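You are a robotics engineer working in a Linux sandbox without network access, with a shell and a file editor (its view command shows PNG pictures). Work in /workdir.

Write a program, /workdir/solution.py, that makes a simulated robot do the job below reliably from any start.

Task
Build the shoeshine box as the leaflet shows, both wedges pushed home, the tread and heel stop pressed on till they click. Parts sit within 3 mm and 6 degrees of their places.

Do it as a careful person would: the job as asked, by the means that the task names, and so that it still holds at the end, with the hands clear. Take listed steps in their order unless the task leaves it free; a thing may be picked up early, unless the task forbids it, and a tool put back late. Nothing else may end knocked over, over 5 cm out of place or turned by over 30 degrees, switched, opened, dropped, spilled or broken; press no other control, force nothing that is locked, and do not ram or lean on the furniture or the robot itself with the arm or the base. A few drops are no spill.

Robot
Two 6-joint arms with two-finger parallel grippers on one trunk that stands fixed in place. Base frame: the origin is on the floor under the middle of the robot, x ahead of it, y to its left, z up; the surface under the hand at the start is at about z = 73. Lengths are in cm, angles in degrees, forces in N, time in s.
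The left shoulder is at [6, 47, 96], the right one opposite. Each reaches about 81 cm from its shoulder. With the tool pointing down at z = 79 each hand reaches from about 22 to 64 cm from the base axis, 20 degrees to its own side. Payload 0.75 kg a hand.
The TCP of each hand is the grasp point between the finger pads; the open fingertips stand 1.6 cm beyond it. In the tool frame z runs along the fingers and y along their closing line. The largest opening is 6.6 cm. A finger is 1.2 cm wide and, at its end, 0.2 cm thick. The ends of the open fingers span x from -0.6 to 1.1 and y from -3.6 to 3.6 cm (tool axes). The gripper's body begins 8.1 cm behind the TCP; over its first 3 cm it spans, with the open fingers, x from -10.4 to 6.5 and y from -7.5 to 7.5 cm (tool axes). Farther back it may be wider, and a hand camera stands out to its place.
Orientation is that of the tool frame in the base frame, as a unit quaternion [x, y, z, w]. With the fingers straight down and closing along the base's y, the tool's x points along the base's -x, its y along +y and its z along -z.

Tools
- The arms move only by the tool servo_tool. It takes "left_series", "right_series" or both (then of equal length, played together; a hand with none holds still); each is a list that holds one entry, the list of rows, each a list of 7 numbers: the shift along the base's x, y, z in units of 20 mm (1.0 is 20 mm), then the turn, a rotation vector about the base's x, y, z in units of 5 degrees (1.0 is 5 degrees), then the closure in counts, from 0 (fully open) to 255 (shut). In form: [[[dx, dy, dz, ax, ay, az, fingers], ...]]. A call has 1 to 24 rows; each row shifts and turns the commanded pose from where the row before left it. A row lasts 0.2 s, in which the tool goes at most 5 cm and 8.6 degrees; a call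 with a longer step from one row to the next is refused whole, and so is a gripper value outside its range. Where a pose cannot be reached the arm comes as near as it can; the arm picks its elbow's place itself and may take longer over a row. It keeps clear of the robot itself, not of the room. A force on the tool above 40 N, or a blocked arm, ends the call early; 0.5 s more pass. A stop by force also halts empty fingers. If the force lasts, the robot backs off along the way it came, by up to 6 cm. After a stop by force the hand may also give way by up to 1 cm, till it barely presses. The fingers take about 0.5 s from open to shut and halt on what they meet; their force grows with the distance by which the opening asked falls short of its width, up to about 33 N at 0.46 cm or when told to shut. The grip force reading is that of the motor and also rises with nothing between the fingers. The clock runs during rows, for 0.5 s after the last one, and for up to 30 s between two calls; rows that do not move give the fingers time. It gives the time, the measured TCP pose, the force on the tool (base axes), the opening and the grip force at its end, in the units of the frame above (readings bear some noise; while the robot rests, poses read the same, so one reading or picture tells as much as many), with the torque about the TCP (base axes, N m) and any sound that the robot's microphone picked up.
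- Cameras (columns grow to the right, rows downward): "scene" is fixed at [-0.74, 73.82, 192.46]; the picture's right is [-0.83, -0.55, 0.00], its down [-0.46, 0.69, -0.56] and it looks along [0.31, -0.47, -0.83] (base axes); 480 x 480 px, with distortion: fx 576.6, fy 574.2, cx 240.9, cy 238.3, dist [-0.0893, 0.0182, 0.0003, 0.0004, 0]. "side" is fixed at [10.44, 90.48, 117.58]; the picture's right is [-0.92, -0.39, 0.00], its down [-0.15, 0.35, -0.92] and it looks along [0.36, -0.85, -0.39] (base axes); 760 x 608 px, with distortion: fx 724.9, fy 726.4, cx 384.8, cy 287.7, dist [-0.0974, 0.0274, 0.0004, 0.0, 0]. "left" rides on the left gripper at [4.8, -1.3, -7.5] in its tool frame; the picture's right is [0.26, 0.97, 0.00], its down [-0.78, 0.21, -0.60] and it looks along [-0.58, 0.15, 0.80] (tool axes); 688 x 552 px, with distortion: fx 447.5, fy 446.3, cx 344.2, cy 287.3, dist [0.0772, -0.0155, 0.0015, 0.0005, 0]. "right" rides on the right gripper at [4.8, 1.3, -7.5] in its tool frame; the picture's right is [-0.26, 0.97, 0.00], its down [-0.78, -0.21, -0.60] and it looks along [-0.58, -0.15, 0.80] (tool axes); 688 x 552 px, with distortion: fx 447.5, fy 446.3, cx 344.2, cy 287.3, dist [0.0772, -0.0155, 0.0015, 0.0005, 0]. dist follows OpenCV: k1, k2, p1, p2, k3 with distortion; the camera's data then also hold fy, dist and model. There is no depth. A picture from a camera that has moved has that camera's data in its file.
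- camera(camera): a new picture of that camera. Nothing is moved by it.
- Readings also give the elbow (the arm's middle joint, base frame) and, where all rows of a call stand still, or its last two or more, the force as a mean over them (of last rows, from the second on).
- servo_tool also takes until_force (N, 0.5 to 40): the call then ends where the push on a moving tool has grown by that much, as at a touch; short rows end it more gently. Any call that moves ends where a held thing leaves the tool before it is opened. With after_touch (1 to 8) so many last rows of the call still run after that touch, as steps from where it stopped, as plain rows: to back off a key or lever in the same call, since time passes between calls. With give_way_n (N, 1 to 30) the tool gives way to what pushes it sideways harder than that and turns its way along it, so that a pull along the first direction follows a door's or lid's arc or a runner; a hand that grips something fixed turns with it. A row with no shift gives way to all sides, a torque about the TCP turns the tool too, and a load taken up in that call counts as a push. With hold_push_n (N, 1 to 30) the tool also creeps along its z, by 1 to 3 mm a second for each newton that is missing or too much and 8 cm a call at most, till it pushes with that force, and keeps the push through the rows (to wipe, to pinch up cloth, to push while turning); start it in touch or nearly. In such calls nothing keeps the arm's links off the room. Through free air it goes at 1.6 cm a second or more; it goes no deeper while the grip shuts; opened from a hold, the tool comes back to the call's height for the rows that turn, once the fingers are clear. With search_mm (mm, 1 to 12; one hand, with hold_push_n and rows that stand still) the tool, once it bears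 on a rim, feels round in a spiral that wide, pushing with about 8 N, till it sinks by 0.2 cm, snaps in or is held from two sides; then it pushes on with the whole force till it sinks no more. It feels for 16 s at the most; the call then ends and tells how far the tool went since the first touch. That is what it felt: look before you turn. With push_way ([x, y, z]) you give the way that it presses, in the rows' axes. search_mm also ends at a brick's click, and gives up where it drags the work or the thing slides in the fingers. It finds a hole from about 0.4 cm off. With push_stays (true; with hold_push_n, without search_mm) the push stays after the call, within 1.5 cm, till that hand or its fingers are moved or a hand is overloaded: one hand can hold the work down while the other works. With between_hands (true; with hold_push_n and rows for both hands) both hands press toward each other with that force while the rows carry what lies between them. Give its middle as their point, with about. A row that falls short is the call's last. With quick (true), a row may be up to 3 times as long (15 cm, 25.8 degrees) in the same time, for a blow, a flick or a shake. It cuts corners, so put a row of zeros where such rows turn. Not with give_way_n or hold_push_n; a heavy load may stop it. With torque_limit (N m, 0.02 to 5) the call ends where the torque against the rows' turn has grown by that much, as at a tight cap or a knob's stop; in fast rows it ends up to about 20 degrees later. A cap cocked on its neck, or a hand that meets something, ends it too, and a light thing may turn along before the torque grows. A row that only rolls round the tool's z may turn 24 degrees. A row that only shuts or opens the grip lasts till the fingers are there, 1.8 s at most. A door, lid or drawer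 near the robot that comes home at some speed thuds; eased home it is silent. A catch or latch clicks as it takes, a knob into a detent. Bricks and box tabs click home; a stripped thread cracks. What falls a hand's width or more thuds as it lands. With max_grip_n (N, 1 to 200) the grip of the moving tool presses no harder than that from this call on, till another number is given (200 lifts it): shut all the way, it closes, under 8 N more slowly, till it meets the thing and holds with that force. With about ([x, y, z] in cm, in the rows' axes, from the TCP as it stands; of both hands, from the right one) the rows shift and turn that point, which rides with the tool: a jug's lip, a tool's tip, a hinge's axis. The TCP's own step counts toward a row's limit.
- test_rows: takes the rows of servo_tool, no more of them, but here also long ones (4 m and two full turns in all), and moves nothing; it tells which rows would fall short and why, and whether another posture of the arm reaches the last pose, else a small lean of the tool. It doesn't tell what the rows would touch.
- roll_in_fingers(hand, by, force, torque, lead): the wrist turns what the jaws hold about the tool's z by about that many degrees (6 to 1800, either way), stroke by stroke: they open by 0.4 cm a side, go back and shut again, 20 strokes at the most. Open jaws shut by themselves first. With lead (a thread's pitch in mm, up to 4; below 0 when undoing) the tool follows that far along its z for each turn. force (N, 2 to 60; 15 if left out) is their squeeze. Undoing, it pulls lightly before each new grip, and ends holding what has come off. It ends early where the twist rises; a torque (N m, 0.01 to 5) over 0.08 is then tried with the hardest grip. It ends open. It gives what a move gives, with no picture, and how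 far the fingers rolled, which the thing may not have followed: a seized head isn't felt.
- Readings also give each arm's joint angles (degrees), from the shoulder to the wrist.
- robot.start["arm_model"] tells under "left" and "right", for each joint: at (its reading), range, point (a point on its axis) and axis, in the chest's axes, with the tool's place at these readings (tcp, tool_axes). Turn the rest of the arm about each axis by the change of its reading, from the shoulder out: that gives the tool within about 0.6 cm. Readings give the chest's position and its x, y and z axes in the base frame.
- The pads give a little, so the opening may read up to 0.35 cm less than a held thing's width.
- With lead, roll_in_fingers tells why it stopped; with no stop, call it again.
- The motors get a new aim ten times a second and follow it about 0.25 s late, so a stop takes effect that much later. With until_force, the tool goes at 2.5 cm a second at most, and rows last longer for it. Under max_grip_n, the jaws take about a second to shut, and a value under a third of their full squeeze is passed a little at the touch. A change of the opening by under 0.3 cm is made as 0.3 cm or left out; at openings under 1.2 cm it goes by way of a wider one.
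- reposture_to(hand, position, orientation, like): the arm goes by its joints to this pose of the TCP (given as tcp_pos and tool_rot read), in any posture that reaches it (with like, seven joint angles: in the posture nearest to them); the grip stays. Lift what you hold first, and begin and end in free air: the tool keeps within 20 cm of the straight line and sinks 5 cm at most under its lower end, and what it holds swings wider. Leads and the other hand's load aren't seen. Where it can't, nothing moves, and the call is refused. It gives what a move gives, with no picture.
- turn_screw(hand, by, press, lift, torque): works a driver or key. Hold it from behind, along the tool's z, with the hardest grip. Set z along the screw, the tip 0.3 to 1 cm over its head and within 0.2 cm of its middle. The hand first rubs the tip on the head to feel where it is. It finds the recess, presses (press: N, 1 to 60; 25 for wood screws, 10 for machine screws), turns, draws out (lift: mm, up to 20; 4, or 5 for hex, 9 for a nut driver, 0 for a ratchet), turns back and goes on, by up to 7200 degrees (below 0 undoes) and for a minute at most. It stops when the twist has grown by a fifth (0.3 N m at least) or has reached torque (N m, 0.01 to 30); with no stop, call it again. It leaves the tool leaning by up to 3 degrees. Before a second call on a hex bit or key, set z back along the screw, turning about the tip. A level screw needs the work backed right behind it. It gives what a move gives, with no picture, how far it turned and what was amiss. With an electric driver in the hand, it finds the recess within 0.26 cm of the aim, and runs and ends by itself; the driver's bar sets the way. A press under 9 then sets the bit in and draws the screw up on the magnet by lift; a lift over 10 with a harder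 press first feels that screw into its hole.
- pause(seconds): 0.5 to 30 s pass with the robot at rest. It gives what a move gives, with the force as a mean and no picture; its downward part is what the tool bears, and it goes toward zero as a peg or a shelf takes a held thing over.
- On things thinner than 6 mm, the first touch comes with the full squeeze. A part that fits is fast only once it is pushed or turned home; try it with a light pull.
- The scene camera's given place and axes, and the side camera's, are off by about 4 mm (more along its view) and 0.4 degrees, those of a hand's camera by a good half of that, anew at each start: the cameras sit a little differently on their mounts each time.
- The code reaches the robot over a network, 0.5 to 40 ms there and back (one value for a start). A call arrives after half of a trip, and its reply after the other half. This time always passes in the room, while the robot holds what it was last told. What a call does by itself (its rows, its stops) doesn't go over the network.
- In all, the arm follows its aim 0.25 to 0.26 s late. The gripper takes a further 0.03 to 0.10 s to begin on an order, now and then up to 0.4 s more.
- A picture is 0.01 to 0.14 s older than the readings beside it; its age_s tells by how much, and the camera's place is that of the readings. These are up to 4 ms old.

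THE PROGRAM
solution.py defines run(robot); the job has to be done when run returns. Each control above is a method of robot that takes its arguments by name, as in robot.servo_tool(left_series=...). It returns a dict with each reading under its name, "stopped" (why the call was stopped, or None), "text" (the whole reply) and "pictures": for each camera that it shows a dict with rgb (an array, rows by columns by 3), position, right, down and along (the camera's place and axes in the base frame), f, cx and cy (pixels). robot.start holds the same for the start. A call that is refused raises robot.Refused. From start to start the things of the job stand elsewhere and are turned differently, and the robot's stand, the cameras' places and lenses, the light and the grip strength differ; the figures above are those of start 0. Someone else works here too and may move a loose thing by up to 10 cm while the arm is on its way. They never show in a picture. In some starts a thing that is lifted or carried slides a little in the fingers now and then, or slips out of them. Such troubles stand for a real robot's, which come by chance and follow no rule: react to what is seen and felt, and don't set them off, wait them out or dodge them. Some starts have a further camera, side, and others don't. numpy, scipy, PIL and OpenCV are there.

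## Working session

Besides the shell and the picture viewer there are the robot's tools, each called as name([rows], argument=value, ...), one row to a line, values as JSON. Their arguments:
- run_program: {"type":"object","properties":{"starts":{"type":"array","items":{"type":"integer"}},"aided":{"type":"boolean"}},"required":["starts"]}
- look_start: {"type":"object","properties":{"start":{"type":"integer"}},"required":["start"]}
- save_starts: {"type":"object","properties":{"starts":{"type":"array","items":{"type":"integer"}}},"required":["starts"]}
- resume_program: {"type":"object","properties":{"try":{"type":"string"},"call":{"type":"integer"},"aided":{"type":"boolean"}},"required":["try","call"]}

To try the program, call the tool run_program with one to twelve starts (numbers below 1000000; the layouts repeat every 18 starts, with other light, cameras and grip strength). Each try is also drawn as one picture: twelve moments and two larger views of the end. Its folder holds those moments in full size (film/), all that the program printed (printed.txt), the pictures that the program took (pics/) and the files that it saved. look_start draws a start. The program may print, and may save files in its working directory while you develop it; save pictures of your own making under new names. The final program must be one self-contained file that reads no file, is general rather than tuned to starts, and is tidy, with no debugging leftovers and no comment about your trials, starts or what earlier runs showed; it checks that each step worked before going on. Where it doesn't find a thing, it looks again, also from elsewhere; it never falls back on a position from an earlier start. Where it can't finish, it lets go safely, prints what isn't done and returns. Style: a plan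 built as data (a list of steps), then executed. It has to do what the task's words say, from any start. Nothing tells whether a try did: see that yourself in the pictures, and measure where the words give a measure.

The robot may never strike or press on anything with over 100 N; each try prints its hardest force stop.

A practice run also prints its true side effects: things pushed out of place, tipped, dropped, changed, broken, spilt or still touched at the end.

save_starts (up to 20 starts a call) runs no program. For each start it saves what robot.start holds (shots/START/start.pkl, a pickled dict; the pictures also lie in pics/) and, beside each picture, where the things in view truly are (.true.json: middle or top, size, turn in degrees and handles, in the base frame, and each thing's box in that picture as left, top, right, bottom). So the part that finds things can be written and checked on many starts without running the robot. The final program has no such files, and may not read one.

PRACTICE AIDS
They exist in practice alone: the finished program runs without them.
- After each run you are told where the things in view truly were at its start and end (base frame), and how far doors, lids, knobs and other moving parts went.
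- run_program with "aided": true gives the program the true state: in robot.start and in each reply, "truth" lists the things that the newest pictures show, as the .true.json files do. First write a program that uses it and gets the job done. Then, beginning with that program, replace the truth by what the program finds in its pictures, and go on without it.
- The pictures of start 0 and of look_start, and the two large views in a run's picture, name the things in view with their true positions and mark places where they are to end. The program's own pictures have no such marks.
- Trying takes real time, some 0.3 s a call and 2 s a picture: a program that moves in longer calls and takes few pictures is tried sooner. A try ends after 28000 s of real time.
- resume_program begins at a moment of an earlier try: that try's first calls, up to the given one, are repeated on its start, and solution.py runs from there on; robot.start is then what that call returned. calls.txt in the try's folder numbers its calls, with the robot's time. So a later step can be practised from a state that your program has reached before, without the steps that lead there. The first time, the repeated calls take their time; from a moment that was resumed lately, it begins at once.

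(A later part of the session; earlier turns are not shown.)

```bash
cd /workdir; wc -c src/*; cat src/00_geometry.py src/10_parts.py src/15_body.py
```

```text
  6531 src/00_geometry.py
 10093 src/10_parts.py
  3493 src/15_body.py
 17456 src/20_vision.py
 16003 src/25_finding.py
  6361 src/30_motion.py
 13068 src/40_planning.py
 12060 src/50_workshop.py
 10879 src/55_making_room.py
 16826 src/60_assembly.py
  3768 src/65_pressing.py
  2101 src/70_plan.py
118639 total
"""Builds the shoeshine box of the leaflet with two arms and their hand cameras.

Lengths are in cm and angles in degrees, poses are 4 x 4 matrices in the base frame.
"""
import copy
import itertools
from dataclasses import dataclass, field
from functools import cached_property

import cv2
import numpy as np
from scipy.ndimage import distance_transform_edt
from scipy.optimize import least_squares
from scipy.spatial import ConvexHull, cKDTree
from scipy.spatial.transform import Rotation

# ---------------------------------------------------------------- geometry

X, Y, Z = np.eye(3)
TABLE = 73.0


class Trouble(Exception):
    """A step did not come out as it should."""


def unit(v):
    v = np.asarray(v, float)
    return v / np.maximum(np.linalg.norm(v, axis=-1, keepdims=True), 1e-12)


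def turn(axis, angle):
    """Rotation matrices about one axis, for any array of angles."""
    a = np.radians(np.asarray(angle, float))[..., None, None]
    k = np.cross(np.eye(3), axis)
    return np.eye(3) + np.sin(a) * k + (1 - np.cos(a)) * (k @ k)


def spin(vector):
    return turn(unit(vector), np.linalg.norm(vector))


def spin_of(rotation):
    return Rotation.from_matrix(rotation).as_rotvec(degrees=True)


def frame(rotation=np.eye(3), place=(0, 0, 0)):
    rotation, place = np.asarray(rotation, float), np.asarray(place, float)
    pose = np.zeros(np.broadcast_shapes(rotation.shape[:-2], place.shape[:-1]) + (4, 4))
    pose[..., :3, :3], pose[..., :3, 3], pose[..., 3, 3] = rotation, place, 1
    return pose


def at(x=0.0, y=0.0, z=0.0, yaw=0.0):
    return frame(turn(Z, yaw), np.stack(np.broadcast_arrays(x, y, z), -1))


def inverse(pose):
    back = np.swapaxes(pose[..., :3, :3], -1, -2)
    return frame(back, -(back @ pose[..., :3, 3:])[..., 0])


def carry(pose, points):
    return np.asarray(points, float) @ np.swapaxes(pose[..., :3, :3], -1, -2) + (
        pose[:3, 3] if pose.ndim == 2 else pose[..., None, :3, 3])


def shifted(pose, shift):
    return frame(place=shift) @ pose


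def nudged(pose, twist):
    """The pose after a shift (first three) and a turn about its own origin (last three), in base axes."""
    return frame(spin(twist[3:]) @ pose[:3, :3], pose[:3, 3] + twist[:3])


def twist_to(start, end):
    return np.r_[end[:3, 3] - start[:3, 3], spin_of(end[:3, :3] @ start[:3, :3].T)]


def apart(start, end):
    twist = twist_to(start, end)
    return np.linalg.norm(twist[:3]), np.linalg.norm(twist[3:])


def between(start, end, step=1.0, angle=3.0):
    """Poses along the straight way from start (left out) to end."""
    twist, (far, turned) = twist_to(start, end), apart(start, end)
    count = int(max(far / step, turned / angle)) + 1
    return np.array([nudged(start, twist * k / count) for k in range(1, count + 1)])


def heading(pose):
    return np.degrees(np.arctan2(pose[1, 0], pose[0, 0]))


def wrapped(angle, period=360):
    return (angle + period / 2) % period - period / 2


# ---------------------------------------------------------------- kinematics

SIDES = {"left": -1, "right": 1}
UPPER_ARM, FOREARM, HAND, CRANK = 30.585, 30.0, 19.972, 11.228
FLANGE = turn(Y, 90)
FAULTS = np.array([1.5, 0.6, 0.6, 3.5, 2.5, 3.5, 0.1, 0.2, 0.15, 0.25, 0.4, 0.15, 0.15, 0.15, 0.2, 0.2, 0.2])


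class Linkage:
    """An arm's kinematics, from joint readings to true poses.

    Its fault holds what the readings do not show, each in units of its usual size (FAULTS): the offsets
    of the six joints, shift and tilt of the arm's base, and shift and turn of its camera.
    """

    def __init__(self, side, fault=np.zeros(len(FAULTS))):
        self.side, self.sign, self.fault = side, SIDES[side], fault
        self.offsets, shift, tilt, lens_shift, lens_turn = np.split(fault * FAULTS, [6, 9, 11, 14])
        self.base = frame(spin([*tilt, 0]), shift + (6, -47 * self.sign, 96))
        self.shoulder, self.lens = self.base[:3, 3], frame(spin(lens_turn), lens_shift)

    def chain(self, q):
        """Tool pose, and a point on and the direction of each joint's axis."""
        s, q = self.sign, q + self.offsets
        waist = self.base[:3, :3] @ turn(Z, s * q[..., 0])
        elbow = self.shoulder + (waist @ turn(Y, q[..., 1] + CRANK))[..., 2] * UPPER_ARM
        fore = waist @ turn(Y, q[..., 1] + q[..., 2] - 90)
        wrist = elbow + fore[..., 0] * FOREARM
        bent = fore @ turn(X, s * q[..., 3]) @ turn(Y, q[..., 4])
        tool = frame(bent @ turn(X, s * q[..., 5]) @ FLANGE, wrist + bent[..., 0] * HAND)
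        base = np.broadcast_to(self.shoulder, elbow.shape)
        axes = [s * waist[..., 2], waist[..., 1], waist[..., 1], s * fore[..., 0], bent[..., 1], s * bent[..., 0]]
        return tool, np.stack([base, base, elbow, wrist, wrist, wrist], -2), np.stack(axes, -2)

    def forward(self, q):
        return self.chain(q)[0]

    def solve(self, tool):
        """Joint angles for tool poses, elbow up and wrist bent down; NaN where the arm is too short."""
        s, tool = self.sign, inverse(self.base) @ tool
        wrist = tool[..., :3, 3] - HAND * tool[..., :3, 2]
        cosine = ((wrist ** 2).sum(-1) - UPPER_ARM ** 2 - FOREARM ** 2) / (2 * UPPER_ARM * FOREARM)
        bend = np.arccos(np.where(np.abs(cosine) <= 1, cosine, np.nan))
        lean = (np.arctan2(np.hypot(wrist[..., 0], wrist[..., 1]), wrist[..., 2])
                - np.arctan2(FOREARM * np.sin(bend), UPPER_ARM + FOREARM * cosine))
        swing = np.arctan2(wrist[..., 1], wrist[..., 0])
        fore = turn(Z, np.degrees(swing)) @ turn(Y, np.degrees(lean + bend) - 90)
        m = np.swapaxes(fore, -1, -2) @ tool[..., :3, :3] @ FLANGE.T
        angles = [s * swing, lean, bend, s * np.arctan2(m[..., 1, 0], -m[..., 2, 0]),
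                  np.arccos(np.clip(m[..., 0, 0], -1, 1)), s * np.arctan2(m[..., 0, 1], m[..., 0, 2])]
        return np.degrees(np.stack(angles, -1)) + [0, -CRANK, CRANK, 0, 0, 0] - self.offsets

    def twists(self, q, point):
        """How a point that rides with the tool shifts and turns for one degree of each joint (6 x 6)."""
        _, pivots, axes = self.chain(q)
        return np.vstack([np.radians(np.cross(axes, point - pivots)).T, axes.T])

    def levers(self, q, camera):
        """How the camera, which has this pose, shifts and turns with each unit of the fault."""
        eye, tilts = camera[:3, 3], np.array([X, Y])
        tilting = np.c_[np.radians(np.cross(tilts, eye - self.shoulder)), tilts].T
        return np.c_[self.twists(q, eye), np.eye(6, 3), tilting, np.kron(np.eye(2), camera[:3, :3])] * FAULTS


# ---------------------------------------------------------------- the kit

UPRIGHT = frame(turn(X, 90))
GRAIN, HALO = 0.1, 4.0


class Prism:
    """Outlines (the first with the solid inside, the others holes) drawn out along z, with an optional round edge."""

    def __init__(self, loops, low, high, pose=frame(), radius=0.0, spacing=0.35):
        loops = [np.asarray(loop, float) for loop in loops]
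        turning = [cv2.contourArea(loop.astype(np.float32), True) > 0 for loop in loops]
        self.loops = [loop if (k == 0) == turning[k] else loop[::-1] for k, loop in enumerate(loops)]
        self.low, self.high, self.pose, self.radius, self.spacing = low, high, pose, radius, spacing
        self.starts = np.vstack(self.loops)
        self.ends = np.vstack([np.roll(loop, -1, 0) for loop in self.loops])
        self.box = np.array([np.r_[loops[0].min(0), low], np.r_[loops[0].max(0), high]])
        self.corner = self.box[0, :2] - HALO
        solid = np.zeros(((np.ptp(self.box, axis=0)[1::-1] + 2 * HALO) / GRAIN).astype(int), np.uint8)
        cv2.fillPoly(solid, [np.round((loop - self.corner) / GRAIN * 16).astype(np.int32) for loop in loops], 1, shift=4)
        outside, inside = (cv2.distanceTransform(m, cv2.DIST_L2, 5) for m in (1 - solid, solid))
        self.field = (outside - np.maximum(inside - 1, 0)) * GRAIN

    def edges(self):
        """Rows of point, direction, the two faces' normals, length, radius, and whether the edge is sharp."""
        rows = []

        def add(start, end, first, second, sharp):
            length = np.linalg.norm(end - start)
            count = max(1, round(length / self.spacing))
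            rows.extend(np.r_[start + (end - start) * (k + 0.5) / count, unit(end - start), first, second,
                              length / count, self.radius, sharp and not self.radius] for k in range(count))

        for loop in self.loops:
            steps = np.roll(loop, -1, 0) - loop
            normals = unit(np.c_[steps[:, 1], -steps[:, 0], np.zeros(len(loop))])
            for point, step, normal, before in zip(loop, steps, normals, np.roll(normals, 1, 0)):
                add(np.r_[point, self.high], np.r_[point + step, self.high], normal, Z, True)
                add(np.r_[point, self.low], np.r_[point + step, self.low], normal, -Z, True)
                add(np.r_[point, self.low], np.r_[point, self.high], normal, before, normal @ before < 0.8)
        rows = np.array(rows)
        rows[:, :12] = (rows[:, :12].reshape(-1, 3) @ self.pose[:3, :3].T).reshape(-1, 12)
        rows[:, :3] += self.pose[:3, 3]
        return rows

    def distance(self, points):
        """Signed distance of points given in the frame of the part."""
        p = carry(inverse(self.pose), points)
        cell = np.round((p[:, :2] - self.corner) / GRAIN).astype(int)
        kept = np.clip(cell, 0, np.array(self.field.shape[::-1]) - 1)
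        flat = self.field[kept[:, 1], kept[:, 0]] + np.abs(cell - kept).max(1) * GRAIN
        tall = np.maximum(self.low - p[:, 2], p[:, 2] - self.high)
        outside = np.hypot(np.maximum(flat, 0), np.maximum(tall, 0))
        return outside + np.minimum(np.maximum(flat, tall), 0) - self.radius

    def hides(self, eye, points):
        """Which of the points the prism hides from the eye, all in the frame of the part."""
        back = inverse(self.pose)
        eye = carry(back, eye)
        rays = carry(back, points) - eye + 1e-9
        walls = np.sort((self.box[None] - eye) / rays[:, None], 1)
        enter, leave = np.maximum(walls[:, 0].max(1), 0), np.minimum(walls[:, 1].min(1), 1)
        hidden = enter < leave
        ray = rays[hidden, :2]
        a, b = self.starts - eye[:2], self.ends - eye[:2]
        side_a, side_b = (ray[:, :1] * c[:, 1] - ray[:, 1:] * c[:, 0] for c in (a, b))
        crossing = (side_a > 0) != (side_b > 0)
        where = (a[:, 0] * b[:, 1] - a[:, 1] * b[:, 0]) / np.where(crossing, side_b - side_a, 1)
        before = (crossing & (where < enter[hidden, None] + 1e-9)).sum(1)
        within = (crossing & (where < leave[hidden, None])).sum(1) - before
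        hidden[hidden] = (before % 2 == 1) | (within > 0)
        return hidden


def oblong(length, width, x=0.0, y=0.0):
    return np.array([(1, -1), (1, 1), (-1, 1), (-1, -1)]) * (length / 2, width / 2) + (x, y)


def disc(diameter, x=0.0, y=0.0, sides=16):
    a = np.arange(sides) * 2 * np.pi / sides
    return np.c_[np.cos(a), np.sin(a)] * diameter / (1 + np.cos(np.pi / sides)) + (x, y)


def mirrored(half, axis=0):
    half = np.array(half, float)
    return np.vstack([half, half[::-1] * ((-1, 1), (1, -1))[axis]])


def notch(x, width, mouth, depth, lead=0.15):
    """A notch in an outline that runs toward +x along its lower edge, or toward -x along its upper edge."""
    s = np.sign(depth)
    w, c = s * width / 2, s * lead
    return [(x - w - c, mouth), (x - w, mouth + c), (x - w, mouth + depth),
            (x + w, mouth + depth), (x + w, mouth + c), (x + w + c, mouth)]


def board(half, thickness, holes=()):
    return [Prism([mirrored(half), *holes], -thickness / 2, thickness / 2, UPRIGHT)]


def peg(diameter, low, high, x=0.0):
    return Prism([disc(diameter - 0.2, x)], low + 0.1, high - 0.1, radius=0.1, spacing=0.15)


class Kind:
    """A sort of thing: its shape as it sits in the box, its colour, the rolls about its x with which it
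    can lie, and the turns that leave it the same: about its z, and over about its x."""

    def __init__(self, name, prisms, colour=None, rolls=(0,), turns=(0, 180), over=(0,), count=1):
        self.name, self.prisms, self.colour, self.count = name, prisms, colour, count
        self.rests = [turn(X, roll) for roll in rolls]
        self.edges = np.vstack([prism.edges() for prism in prisms])
        points = self.edges[:, :3] + unit(self.edges[:, 6:9] + self.edges[:, 9:12]) * self.edges[:, 13:14]
        self.skin = points[np.unique(np.round(points / 0.6), axis=0, return_index=True)[1]]
        self.hull = points[ConvexHull(points).vertices]
        self.middle, self.half = (points.min(0) + points.max(0)) / 2, np.ptp(points, axis=0) / 2
        self.reach = np.linalg.norm(points - self.middle, axis=1).max()
        centre = frame(place=self.middle)
        self.twins = np.array([centre @ frame(turn(X, b) @ turn(Z, a)) @ inverse(centre) for b in over for a in turns])

    def distance(self, points):
        return np.min([prism.distance(points) for prism in self.prisms], 0)

    def resting(self, rotation, height=TABLE):
        """The pose with this turn in which it lies at a height, its middle over the origin."""
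        place = -rotation @ self.middle
        return frame(rotation, (place[0], place[1], height - (self.hull @ rotation[2]).min()))


SOLE = [(-9.2, 0.95), (-8.9, 1.55), (-8.5, 2.0), (-8, 2.3), (-7, 2.53), (-6, 2.6), (-5, 2.6), (-4, 2.53), (-3, 2.35),
        (-2, 2.1), (-1, 2.0), (0, 2.05), (1, 2.2), (2, 2.45), (3, 2.7), (4, 2.85), (5, 2.9), (6, 2.8), (7, 2.5),
        (8, 1.95), (9.2, 0.9)]
TREAD_END = [(1.9, -2.2), (2.5, -2.04), (2.94, -1.6), (3.1, -1.0), (3.1, 1.0), (2.94, 1.6), (2.5, 2.04), (1.9, 2.2)]

FLOOR = Kind("floor", [Prism([oblong(28, 16), oblong(1.32, 7.15, 11.5), oblong(1.32, 7.15, -11.5)], 0, 1.7)], "brown")
END = Kind("end board", board(
    [(3.35, -1.2), (3.5, -1.05), (3.5, 0), (8, 0), (8, 6.85), *notch(6.2, 1.0, 6.85, -3.5, 0.2), (4.75, 6.85),
     (2.75, 13.4), (1.5, 13.4), (1.5, 17.4), (1.2, 17.7)], 1.2, [oblong(1.1, 1.3, 0, 15.4)]), "tan", (0, 90), count=2)
SIDE = Kind("side board", board(
    [*notch(11.5, 1.32, 0, 3.5), (14, 0), (14, 7), *notch(3.8, 1.0, 7, -3.5)], 0.9), "red", (0, 90, 180), count=2)
DIVIDER = Kind("divider", board([*notch(6.2, 1.0, 0, 3.5), (8, 0), (8, 7)], 0.9), "tan", (0, 90, 180), count=2)
BRIDGE = Kind("bridge", [Prism(
    [mirrored([(15.7, -2.75), (16.5, -1.95), (16.5, 1.95), (15.7, 2.75)]), oblong(1.4, 3.15, 11.5),
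     oblong(1.4, 3.15, -11.5), disc(1.32, 5), disc(1.32, -5)], 0, 1.4)], "brown", (0, 90), over=(0, 180))
WEDGE = Kind("wedge", [Prism(
    [[(-2.8, 0), (2.8, 0), (2.8, 0.6), (2.65, 0.77), (-2.8, 1.55)]], -0.5, 0.5, UPRIGHT, spacing=0.15)],
    "red", (0, 90, -90, 180), (0,), count=2)
PILLAR = Kind("pillar", [
    peg(1.2, -1.0, 4.6), Prism([disc(2.4, sides=24)], 0.5, 3.1, spacing=0.2),
    Prism([disc(3.0, sides=32)], 0, 0.5), Prism([disc(3.0, sides=32)], 3.1, 3.6)],
    "tan", (0, 90), range(0, 360, 15), (0, 180), 2)
FOOTREST = Kind("footrest", [Prism(
    [mirrored(SOLE, 1), disc(1.27, 5), disc(1.27, -5), disc(0.55, 2.8), disc(0.55, 7.2),
     disc(0.55, -7.6, 1.3), disc(0.55, -7.6, -1.3)], 0, 1.2)], "grey", turns=(0,), over=(0, 180))
TREAD = Kind("tread", [Prism([mirrored(TREAD_END)], 0, 0.7, spacing=0.2),
                       peg(0.5, -0.8, 0.2, 2.2), peg(0.5, -0.8, 0.2, -2.2)], "black", (0, 180))
HEEL = Kind("heel stop", [Prism([oblong(3.6, 1.0)], 0.2, 1.2, radius=0.2, spacing=0.15),
                          peg(0.5, -0.8, 0.2, 1.3), peg(0.5, -0.8, 0.2, -1.3)], "brass", (90, 180, 0))
RACK = Kind("rack", [Prism([oblong(16, 31)], 0, 3.2)])
TRAY = Kind("fittings board", [Prism([oblong(20, 17), disc(1.32, -6, 5.5), disc(1.32, 2, 5.5)], 0, 1.4),
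                               Prism([oblong(2.7, 2.7, -4.5, -4)], 1.4, 2.4), Prism([oblong(1.9, 1.6, 5.5, -4)], 1.4, 2.4)],
            "grey", turns=(0,))
PLATFORM = Kind("platform", [Prism([oblong(14, 120, 11.2)], 78.3, 83.3, spacing=20)])


@dataclass(eq=False)
class Thing:
    kind: Kind
    pose: np.ndarray
    seat: np.ndarray = None
    home: bool = False

    @property
    def middle(self):
        return carry(self.pose, self.kind.middle)

    def distance(self, points):
        return self.kind.distance(carry(inverse(self.pose), points))

    @property
    def skin(self):
        return carry(self.pose, self.kind.skin)


def stocked_rack():
    """The rack with the six boards that stand in it at first."""
    boards = zip((SIDE, SIDE, DIVIDER, DIVIDER, END, END), np.arange(-2.5, 3) * 5.4)
    return [Thing(kind, at(0, y, 0.8) @ kind.resting(np.eye(3))) for kind, y in boards] + [Thing(RACK, at(z=TABLE))]


# ---------------------------------------------------------------- the robot's own shape

TIP = 1.7
FINGER_LEVELS = np.array([(TIP, -0.35, 0.8, 0.0, 0.2), (-3.9, -2.35, 2.8, 0.5, 2.7),
                          (-4.6, -2.5, 2.95, 0.6, 2.9), (-7.0, -1.7, 2.1, 1.0, 2.9)])


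def finger_points(heights, grown=0.0):
    """Corners of one finger's cross sections, with y counted outward from its pad."""
    rows = [[np.interp(-z, -FINGER_LEVELS[:, 0], column) for column in FINGER_LEVELS.T] for z in heights]
    return np.array([(x, y, z + grown) for z, x0, x1, y0, y1 in rows
                     for x in (x0 - grown, (x0 + x1) / 2, x1 + grown) for y in (y0 - grown / 2, y1 + grown)])


FINGER_SKIN = finger_points([TIP, 1.1, 0.5, -0.2, -1.0, -1.9, -2.9, -3.9, -4.6, -5.8])
FINGER_SHADE = np.unique(ConvexHull(finger_points(FINGER_LEVELS[:, 0], 0.2)).equations.round(4), axis=0)
HAND_BALLS = np.array(
    [(x, y, -8.65, 1.2) for x in (-2.0, -0.5, 1.0) for y in np.linspace(-6.4, 6.4, 9)]
    + [(3.6, 1.3, -8.5, 1.1), (5.5, 1.3, -8.0, 1.5), (-0.6, 0, -11.6, 3.0), (-0.3, 0, -15.5, 3.4), (0, 0, -20, 3.8),
       (-4.5, 0, -12.2, 2.0), (-7.6, 0, -12.2, 2.9), (-9.6, 0, -11.2, 2.9)])


def hand_balls(side, opening):
    """Balls (x, y, z, radius) in the tool frame that stand for the fingers and the hand."""
    finger = np.c_[FINGER_SKIN, np.zeros(len(FINGER_SKIN))] + np.multiply.outer(opening, [(0, 0.5, 0, 0)])
    hand = np.broadcast_to(HAND_BALLS * (1, SIDES[side], 1, 1) + (0, 0, 0, 0.3), np.shape(opening) + HAND_BALLS.shape)
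    return np.concatenate([finger, finger * (1, -1, 1, 1), hand], -2)


def link_balls(linkage, q):
    """Balls (x, y, z, radius) in the base frame that stand for the upper arm and the forearm."""
    pivots = linkage.chain(q)[1]
    steps = np.linspace(0.15, 1, 6)[:, None]
    spans = [pivots[..., k, None, :] * (1 - steps) + pivots[..., k + 1, None, :] * steps for k in (1, 2)]
    centres = np.concatenate(spans, -2)
    return np.concatenate([centres, np.full(centres.shape[:-1] + (1,), 4.0)], -1)


class Posture:
    """An arm as it truly stands."""

    def __init__(self, linkage, q, opening):
        self.linkage, self.q, self.opening, self.tool = linkage, q, opening, linkage.forward(q)

    def balls(self):
        hand = HAND_BALLS * (1, self.linkage.sign, 1, 1)
        return np.vstack([np.c_[carry(self.tool, hand[:, :3]), hand[:, 3]], link_balls(self.linkage, self.q)])

    def hides(self, eye, points, own):
        hidden = np.zeros(len(points), bool)
        back = inverse(self.tool)
        for s in (1, -1):
            start, ends = (carry(back, p) * (1, s, 1) - Y * self.opening / 2 for p in (eye, points))
            here, there = (p @ FINGER_SHADE[:, :3].T + FINGER_SHADE[:, 3] for p in (start, ends))
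            outer = here > 0
            with np.errstate(divide="ignore", invalid="ignore"):
                enter = np.where(there[:, outer] < 0, here[outer] / (here - there)[:, outer], 2).max(1)
                leave = np.where(there[:, ~outer] > 0, here[~outer] / (here - there)[:, ~outer], 1).min(1)
            hidden |= enter < leave
        if not own:
            balls, rays = self.balls(), points - eye
            length = np.linalg.norm(rays, axis=1, keepdims=True)
            along = rays / length @ (balls[:, :3] - eye).T
            off = ((balls[:, :3] - eye) ** 2).sum(1) - along ** 2
            hidden |= ((off < (balls[:, 3] + 0.4) ** 2) & (along > 0) & (along < length)).any(1)
        return hidden
```

```bash
cd /workdir; cat src/30_motion.py src/40_planning.py
```

```text
# ---------------------------------------------------------------- driving the soft arms

SAG = np.array([(0.05, -0.36, 0.04, 0, -0.05, 0), (0, 1.74, 0.85, 2.3, 1.8, 0)])
FRICTION = np.array([(0.08, 0.07, 0.31, 0.08, 0.12, 0.08), (0, 0.84, 0.14, 0, 0, 0)])
WIDEST = 6.6
ROW_UNITS = np.array([2, 2, 2, 5, 5, 5])


class Arm:
    """What is known of one arm: its readings, the pose it was last told, and what it holds."""

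    def __init__(self, side, calibration):
        self.side, self.calibration, self.nominal = side, calibration, Linkage(side)
        self.q = self.opening = self.aim = self.held = self.grasp = self.grip = None
        self.closure, self.trim, self.adrift = 0, np.zeros(6), True

    @property
    def linkage(self):
        return self.calibration[self.side]

    @property
    def tool(self):
        return self.linkage.forward(self.q)

    def solve(self, tool):
        return self.linkage.solve(tool)

    def read(self, reply):
        rotation = Rotation.from_quat(reply[self.side + "_tool_rot"]).as_matrix()
        self.q = self.nominal.solve(frame(rotation, reply[self.side + "_tcp_pos"]))
        joints = np.delete(reply[self.side + "_joint angles"], 2)
        if not np.abs(self.q - joints).max() < 0.3:
            self.q = joints
        self.opening = reply[self.side + "_opening"]
        if self.held:
            self.held.pose = self.tool @ self.grasp

    def aim_for(self, q, way=0.0):
        """The pose to ask for, so that joints that are going this way (-1 to 1 each) come to read q."""
        load = -self.nominal.twists(q, carry(self.nominal.forward(q), -12 * Z))[2]
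        lag = SAG[0] + SAG[1] * load - way * (FRICTION[0] + FRICTION[1] * np.abs(load)) + self.trim
        return self.nominal.forward(q - lag)

    def aims_along(self, path, dwell):
        """Aims for a path of joint angles that make up for sag and friction, and then rest on its end."""
        way, aims = np.zeros(6), []
        for step, q in zip(np.diff(np.vstack([self.q, path]), axis=0), path):
            way = np.clip(way + step / 0.2, -1, 1)
            aims.append(self.aim_for(q, way))
        return aims + aims[-1:] * dwell + [self.aim_for(path[-1])]

    def rows_to(self, aims):
        rows = []
        for aim in aims:
            for pose in between(self.aim, aim, 4.8, 8.3):
                rows.append([*(twist_to(self.aim, pose) / ROW_UNITS).tolist(), self.closure])
                self.aim = pose
        return rows


class Rig:
    """The robot's controls, with the readings kept up to date."""

    def __init__(self, robot):
        self.robot = robot
        self.calibration = {side: Linkage(side) for side in SIDES}
        self.arms = {side: Arm(side, self.calibration) for side in SIDES}
        self.reply, self.heard = robot.start, []
        for arm in self.arms.values():
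            arm.read(robot.start)
            arm.aim = arm.aim_for(arm.q)

    def other(self, arm):
        return next(a for a in self.arms.values() if a is not arm)

    def call(self, control, **arguments):
        try:
            self.reply = getattr(self.robot, control)(**arguments)
        except self.robot.Refused as refusal:
            raise Trouble(f"{control} was refused: {refusal}") from refusal
        for arm in self.arms.values():
            arm.read(self.reply)
        self.heard += [f"{key} {value}" for key, value in self.reply.items() if "sound" in key or "hear" in key]
        return self.reply

    def picture(self, arm):
        picture = self.robot.camera(camera=arm.side)["pictures"][arm.side]
        return View(arm.side, picture, {a.side: (a.q, a.opening) for a in self.arms.values()}, self.calibration)

    def play(self, aims, **options):
        """Sends each arm through its aims. Returns why it was cut short, if it was."""
        series = {arm: arm.rows_to(poses) for arm, poses in aims.items()}
        count = max(map(len, series.values()))
        for arm, rows in series.items():
            rows += [[0] * 6 + [arm.closure]] * (count - len(rows))
        for first in range(0, count, 24):
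            reply = self.call("servo_tool", **{f"{arm.side}_series": [rows[first:first + 24]]
                                               for arm, rows in series.items()}, **options)
            short = reply["stopped"] or next((key for key in reply if "out of reach" in key), None)
            if short:
                for arm in series:
                    arm.aim, arm.adrift = arm.nominal.forward(arm.q), True
                return short
        return None

    def anchor(self, arm):
        """Makes the pose that the arm was last told known exactly."""
        aim = arm.aim_for(arm.q)
        self.call("reposture_to", hand=arm.side, position=aim[:3, 3].tolist(),
                  orientation=Rotation.from_matrix(aim[:3, :3]).as_quat().tolist())
        arm.aim, arm.adrift = aim, False

    def follow(self, arm, path, dwell=0):
        """Goes along a path of joint angles on which nothing should stop the arm."""
        short = self.play({arm: arm.aims_along(path, dwell)})
        if short:
            raise Trouble(f"the {arm.side} arm stopped: {short}")

    def line(self, arm, goal, step=1.0, start=None):
        """Joint angles along the straight way of the tool to a goal."""
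        path = arm.solve(between(arm.tool if start is None else start, goal, step, 3 * step))
        if np.isnan(path).any():
            raise Trouble(f"the {arm.side} arm is too short")
        return path

    def slide(self, arm, goal, step=1.0):
        self.follow(arm, self.line(arm, goal, step), dwell=2)

    def settle(self, arm, goal, point=None, within=(0.1, 0.1, 0.15), step=1.0, tries=5):
        """Slides to a goal in free air, and corrects till a point that rides with the tool is where it should be."""
        local = np.zeros(3) if point is None else carry(inverse(arm.tool), point)
        for _ in range(tries):
            self.slide(arm, goal, step)
            arm.trim += 0.45 * np.clip(arm.q - arm.solve(goal), -1, 1)
            if (np.abs(carry(arm.tool, local) - carry(goal, local)) < within).all():
                return

    def grip(self, arm, opening):
        closure = int(np.clip(round(255 * (1 - opening / WIDEST)), 0, 255))
        if closure != arm.closure:
            arm.closure = closure
            self.play({arm: [arm.aim] * 2})


# ---------------------------------------------------------------- ways to hold the parts

PAD = np.array([0.22, 0.0, 0.8])
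TIP_CORNERS = np.array([(-0.35, 0, TIP), (0.8, 0, TIP)])
LEANS = np.arange(-60, 61, 7.5)


@dataclass
class Grasp:
    pose: np.ndarray
    width: float
    opening: float
    cost: float


def pointing(way, closing, pad, lowest=None):
    """The tool pose with its pads' middle at a point, or raised from there till its fingertips end at a height."""
    way = unit(way - (way @ closing) * closing)
    pose = frame(np.c_[np.cross(closing, way), closing, way], pad)
    pose[:3, 3] -= pose[:3, :3] @ PAD
    if lowest is not None:
        pose[2, 3] += lowest - carry(pose, TIP_CORNERS)[:, 2].min()
    return pose


def grasps(closing, width, pads, lowest=None, leans=LEANS, gap=0.8, cost=0.0):
    """Grasps across one width at each pad point (x, y, z, cost), with every lean and both ways round."""
    return [Grasp(pointing(turn(closing, lean) @ -Z, sign * closing, pad[:3], lowest), width,
                  min(width + 2 * gap, WIDEST), cost + pad[3])
            for pad in pads for lean in leans for sign in (1, -1)]


def spaced(offsets, height, cost_per_cm):
    return [(x, 0, height, abs(x) * cost_per_cm) for x in offsets]


def nipping(closing, width, middle, depth, cost=0.0):
    """Grasps from all round that end with the fingertips a little beyond a point."""
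    choices = grasps(closing, width, [(*middle, 0)], leans=np.arange(-180, 180, 7.5), cost=cost)
    return [Grasp(g.pose @ at(z=PAD[2] - TIP + depth), g.width, g.opening, g.cost) for g in choices]


GRASPS = {
    END: grasps(X, 3.0, [(0, 0, 15.6, 0)]) + grasps(Y, 1.2, [(0, 0, 14.4, 0), (0, 0, 11.5, 0.5)]),
    SIDE: grasps(Y, 0.9, spaced((0, -1.5, 1.5, -6.5, 6.5), 5.4, 0.4))
    + grasps(Y, 0.9, spaced((0, -6.5, 6.5), 6.15, 0.4), gap=0.45, cost=2),
    DIVIDER: grasps(Y, 0.9, spaced((0, -2, 2, -3.5, 3.5), 5.4, 0.3)),
    BRIDGE: grasps(Y, 5.5, spaced((0, -1.5, 1.5, -3, 3), 0, 1), lowest=0.3),
    WEDGE: grasps(Y, 1.0, [(-2.3, 0, 0, 0), (-0.8, 0, 0, 0)], lowest=0.2)
    + grasps(X, 5.6, [(0, 0, 0, 0)], lowest=0.15, leans=LEANS[4:-4], cost=4)
    + nipping(X, 5.6, (0, 0, 0.4), 0.0, 12),
    PILLAR: nipping(Y, 3.0, (0, 0, 2.6), 0.9) + nipping(Y, 3.0, (0, 0, 3.2), 0.7, 1),
    FOOTREST: grasps(Y, 4.0, [(-1.0, 0, 0, 0)], lowest=0.18),
    TREAD: grasps(Y, 4.4, [(0, 0, 0, 0)], lowest=0.1) + grasps(Y, 4.4, [(0, 0, 0, 0)], lowest=0.3, gap=0.4, cost=3)
    + grasps(X, 6.2, [(0, 0, 0, 0)], lowest=0.1, cost=5) + nipping(X, 6.2, (0, 0, 0.35), 0.5, 12),
    HEEL: nipping(X, 4.0, (0, 0, 0.8), 0.3) + nipping(X, 4.0, (0, 0, 0.85), 0.0, 2) + nipping(Y, 1.4, (0, 0, 0.7), 0.45, 1),
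}
STRIP_GRASPS = [grasp for tilt in (0, -12, 12) for grasp in grasps(
    turn(Y, tilt) @ X, 1.84, [(x, y, 0, abs(y) / 4) for x in (-13.08, 13.08) for y in (0, -2, 2)],
    0.55, LEANS[2:-2:2], 0.35, abs(tilt) / 4)]


# ---------------------------------------------------------------- room to move

PARK = np.array([-5, -25, 110, 0, 90, 0.0])
EASY_LOW, EASY_HIGH = np.array([-100, -50, 58, -90, 35, -150]), np.array([100, 45, 130, 90, 105, 150])
HARD_LOW, HARD_HIGH = np.array([-120, -75, 30, -150, 14, -168]), np.array([120, 64, 152, 150, 119, 168])
FAR = 4.0
LOW_SPOTS = np.array([(-0.35, 0, TIP, 0.04), (0.8, 0, TIP, 0.04), (5.5, 0, -8.0, 1.85), (-9.6, 0, -11.2, 3.25)])
POKES = np.array([turn(Z, a) @ turn(Y, 180 - lean) @ turn(Z, roll)
                  for lean in (0, 15, 30, 45) for a in range(0, 360, 20 if lean else 360) for roll in range(0, 360, 20)])


def strain(q):
    """How near joint angles come to the arm's limits: 0 when easy, endless when beyond them."""
    over = np.maximum((EASY_LOW - q) / (EASY_LOW - HARD_LOW), (q - EASY_HIGH) / (HARD_HIGH - EASY_HIGH)).clip(0)
    return np.where((over <= 1).all(-1), 4 * (over ** 2).sum(-1), np.inf)


def placed(poses, balls):
    centres = carry(poses, balls[..., :3])
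    return np.concatenate([centres, np.broadcast_to(balls[..., 3:], centres.shape[:-1] + (1,))], -1)


def specks(points):
    return np.c_[points, np.zeros(len(points))]


def ball_gap(balls, others):
    gaps = np.linalg.norm(balls[..., None, :3] - others[:, :3], axis=-1) - balls[..., None, 3] - others[:, 3]
    return gaps.min((-1, -2))


class Scene:
    """The things that have been found, and spots of whatever else stands about."""

    def __init__(self):
        self.things, self.surroundings = [], None

    def of(self, *kinds):
        return [thing for thing in self.things if thing.kind in kinds]

    def but(self, *things):
        return [thing for thing in self.things if thing not in things]

    def gaps(self, balls, things):
        """For each set of balls, the least gap to the things, the surroundings, the robot's stand and the table."""
        centres, radii = balls[..., :3].reshape(-1, 3), balls[..., 3].ravel()
        gap = np.minimum(centres[:, 2] - radii - TABLE, FAR)
        low, high = centres.min(0) - radii.max() - FAR, centres.max(0) + radii.max() + FAR
        for thing in [STAND, *things]:
            if (thing.middle + thing.kind.reach > low).all() and (thing.middle - thing.kind.reach < high).all():
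                local = carry(inverse(thing.pose), centres)
                near = (np.abs(local - thing.kind.middle) - thing.kind.half).max(1) - radii < gap
                gap[near] = np.minimum(gap[near], thing.kind.distance(local[near]) - radii[near])
        if self.surroundings is not None:
            gap = np.minimum(gap, self.surroundings.distance(centres) - radii)
        return gap.reshape(balls.shape[:-1]).min(-1)

    def room(self, arm, path, opening, things, load=None):
        """The gap round an arm, and round a load given as balls in the tool frame, at each of a path's postures."""
        tools = arm.linkage.forward(path)
        hand = placed(tools, hand_balls(arm.side, opening))
        parts = [hand, link_balls(arm.linkage, path)] + ([] if load is None else [placed(tools, load)])
        base = np.array([np.r_[arm.linkage.shoulder - drop * Z, 7] for drop in (0, 7)])
        return np.minimum(self.gaps(np.concatenate(parts, -2), things), ball_gap(hand[..., -len(HAND_BALLS):, :], base))


def bulk(arm, q):
    """Balls that take in a whole arm, with its fingers and what they hold, for keeping the arms apart."""
    extra = [(0, 0, -4.5, 5.5), (0, 0, -0.5, 4)]
    if arm.held:
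        skin = carry(arm.grasp, arm.held.kind.skin)
        extra += [(*point, 2) for point in skin[np.unique(np.round(skin / 3), axis=0, return_index=True)[1]]]
    hand = np.vstack([HAND_BALLS * (1, SIDES[arm.side], 1, 1), extra])
    return np.concatenate([placed(arm.linkage.forward(q), hand), link_balls(arm.linkage, q)], -2)


def stepped(arm, stops):
    """A path that runs through joint angles in short steps."""
    pieces = []
    for start, end in zip(stops, stops[1:]):
        far = apart(*arm.linkage.forward(np.array([start, end])))[0]
        pieces.append(np.linspace(start, end, int(max(np.abs(end - start).max() / 4.5, far / 2.2)) + 2)[1:])
    return np.vstack(pieces)


def route(scene, arm, goal, other, margin=1.8):
    """A path of joint angles to the goal that keeps clear of all things and of the other arm, or None."""
    things = scene.but(arm.held, other.held)
    load = specks(carry(arm.grasp, arm.held.kind.skin)) if arm.held else None
    opening, obstacle = max(arm.opening, WIDEST * (1 - arm.closure / 255)), bulk(other, other.q)

    def gaps(path):
        return np.minimum(scene.room(arm, path, opening, things, load), ball_gap(bulk(arm, path), obstacle) - 1.5)

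    ends = np.array([arm.q, goal])
    tools, end_gaps = arm.linkage.forward(ends), gaps(ends)

    def free(path):
        if not np.isfinite(strain(path[1:-1])).all() and np.isfinite(strain(ends)).all():
            return False
        places = arm.linkage.forward(path)[:, None, :3, 3]
        needed = np.minimum((end_gaps - 0.3 + 0.15 * np.linalg.norm(places - tools[:, :3, 3], axis=-1)).min(1), margin)
        return all((gaps(path[k::4]) >= needed[k::4]).all() for k in range(min(4, len(path))))

    def raised(k, lift, pull):
        inward = unit((arm.linkage.shoulder - tools[k, :3, 3]) * (1, 1, 0))
        return arm.solve(shifted(tools[k], lift * Z + pull * inward))

    random = np.random.default_rng(0)
    ways = [[]] + [[raised(0, a, a / 3), raised(1, b, b / 3)] for a, b in
                   ((3, 3), (7, 1), (1, 7), (7, 7), (13, 2), (2, 13), (13, 7), (7, 13), (13, 13), (20, 7), (7, 20))]
    for _ in range(80):
        middle = ends.mean(0) + random.normal((0, -14, 0, 0, 0, 0), (14, 12, 14, 12, 12, 12))
        first, last = (raised(k, random.uniform(0, 12), random.uniform(0, 8)) for k in (0, 1))
        ways.append([first, middle, last])
    ways = [[ends[0], *way, goal] for way in ways if np.isfinite(way).all()]
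    paths = (stepped(arm, way) for way in ways)
    return next((path for path in paths if free(path)), None)


def backed(tool, far=4.5):
    """Where the tool stands before it takes hold, and after it has let go."""
    return frame(place=far * unit(Z - tool[..., :3, 2])) @ tool


def hold_costs(scene, arm, choices, poses, shifts, things=None):
    """The cost of each grasp on a thing at each pose, if the hand must also pass the shifts and back away.

    Without things, only the arm's reach counts.
    """
    tools = poses[:, None] @ np.array([grasp.pose for grasp in choices])
    stops = [tools, backed(tools, 2), backed(tools), *(shifted(tools, shift) for shift in shifts)]
    q = arm.solve(np.stack(stops))
    lean, roll = np.degrees(np.arccos(np.clip(-tools[..., 2, 2], -1, 1))), np.abs(tools[..., 2, 1])
    cost = strain(q).max(0) + (lean / 40) ** 2 + np.where(roll < 0.65, 6 * roll, np.inf)
    cost[(lean > 75) | ((tools[..., 2, :3] @ LOW_SPOTS[:, :3].T - LOW_SPOTS[:, 3]).min(-1) + tools[..., 2, 3] < TABLE)] = np.inf
    if things is not None and np.isfinite(cost).any():
        open_to = np.broadcast_to([grasp.opening for grasp in choices], cost.shape)
        kept = np.isfinite(cost)
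        gap = np.min([scene.room(arm, stop[kept], open_to[kept], things) for stop in q], 0)
        cost[kept] += np.where(gap > 0.04, 12 * np.maximum(0.35 - gap, 0), np.inf)
    return cost


def best_poke(scene, arm, part, point, way, far, obstacle=None):
    """The cost and the pose with which shut fingertips best touch a part at a point, to push it far along a way."""
    corners = np.array([(x, y, 0) for x in (-0.57, 0.57) for y in (-0.2, 0.2)])
    ahead = (corners @ (way @ POKES).T).max(0)
    poses = frame(POKES, point - POKES @ (PAD[0], 0, TIP) - ahead[:, None] * way)
    starts, ends = shifted(poses, -1.2 * way), shifted(poses, far * way)
    q = arm.solve(np.stack([backed(starts), starts, ends, backed(ends)]))
    costs = strain(q).max(0) + 6 * (1 - POKES[..., 2] @ unit(0.7 * way - Z)) + np.abs(q[1] - arm.q).max(1) / 150
    order = np.argsort(costs)[:np.isfinite(costs).sum()]
    for some in np.array_split(order, len(order) // 50 + 1) if len(order) else ():
        gap = np.minimum(scene.room(arm, q[:2, some], 0.0, scene.things), scene.room(arm, q[2:, some], 0.0, scene.but(part))).min(0)
        if obstacle is not None:
            gap = np.minimum(gap, ball_gap(bulk(arm, q[:, some]), obstacle).min(0) - 1)
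        if gap.max() > 0.15:
            total = costs[some] + np.where(gap > 0.15, 12 * np.maximum(0.35 - gap, 0), np.inf)
            return total.min(), poses[some[total.argmin()]]
    return np.inf, None


def vantages(scene, arm, other, point, distances):
    """Postures, clear of all things, from which the arm's camera sees a point between and beyond its fingers."""
    grid = np.array(list(itertools.product(range(0, 360, 20), (12, 27, 43, 60, 78), distances, range(0, 360, 30))), float)
    sight = turn(Z, grid[:, 0]) @ turn(Y, 90 + grid[:, 1]) @ turn(Z, grid[:, 3])
    eye = frame(sight, point - grid[:, 2:3] * sight[..., 2])
    q = arm.solve(eye @ inverse(frame(turn(Y, -24), (4.8, 1.3 * arm.linkage.sign, -7.5))))
    cost = strain(q) + np.abs(q - arm.q).max(1) / 150
    q, cost = q.reshape(-1, 12, 6), np.nan_to_num(cost, nan=np.inf, posinf=np.inf).reshape(-1, 12)
    order = np.argsort(cost, 1)[:, :2]
    q, cost = np.take_along_axis(q, order[..., None], 1), np.take_along_axis(cost, order, 1)
    kept = cost < 4
    if kept.any():
        kept[kept] = (scene.room(arm, q[kept], WIDEST, scene.things) > 2) & (
            ball_gap(bulk(arm, q[kept]), bulk(other, other.q)) > 3.5)
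    kept[:, 1] &= ~kept[:, 0]
    return q[kept], cost[kept]


def telling(view, thing, things, pivot):
    """How much a view tells of a thing's pose about a pivot, as an information matrix."""
    points, ways, weight = outline(view, thing, things, 40)
    sight = points - view.eye
    pull = unit(np.cross(ways, sight)) * view.matrix[0, 0] / np.linalg.norm(sight, axis=1, keepdims=True)
    twists = np.c_[pull, np.cross(points - pivot, pull) / 6]
    weight = weight / (1 + (np.linalg.norm(points - pivot, axis=1) / 8) ** 2)
    return (twists.T * weight) @ twists / 4
```

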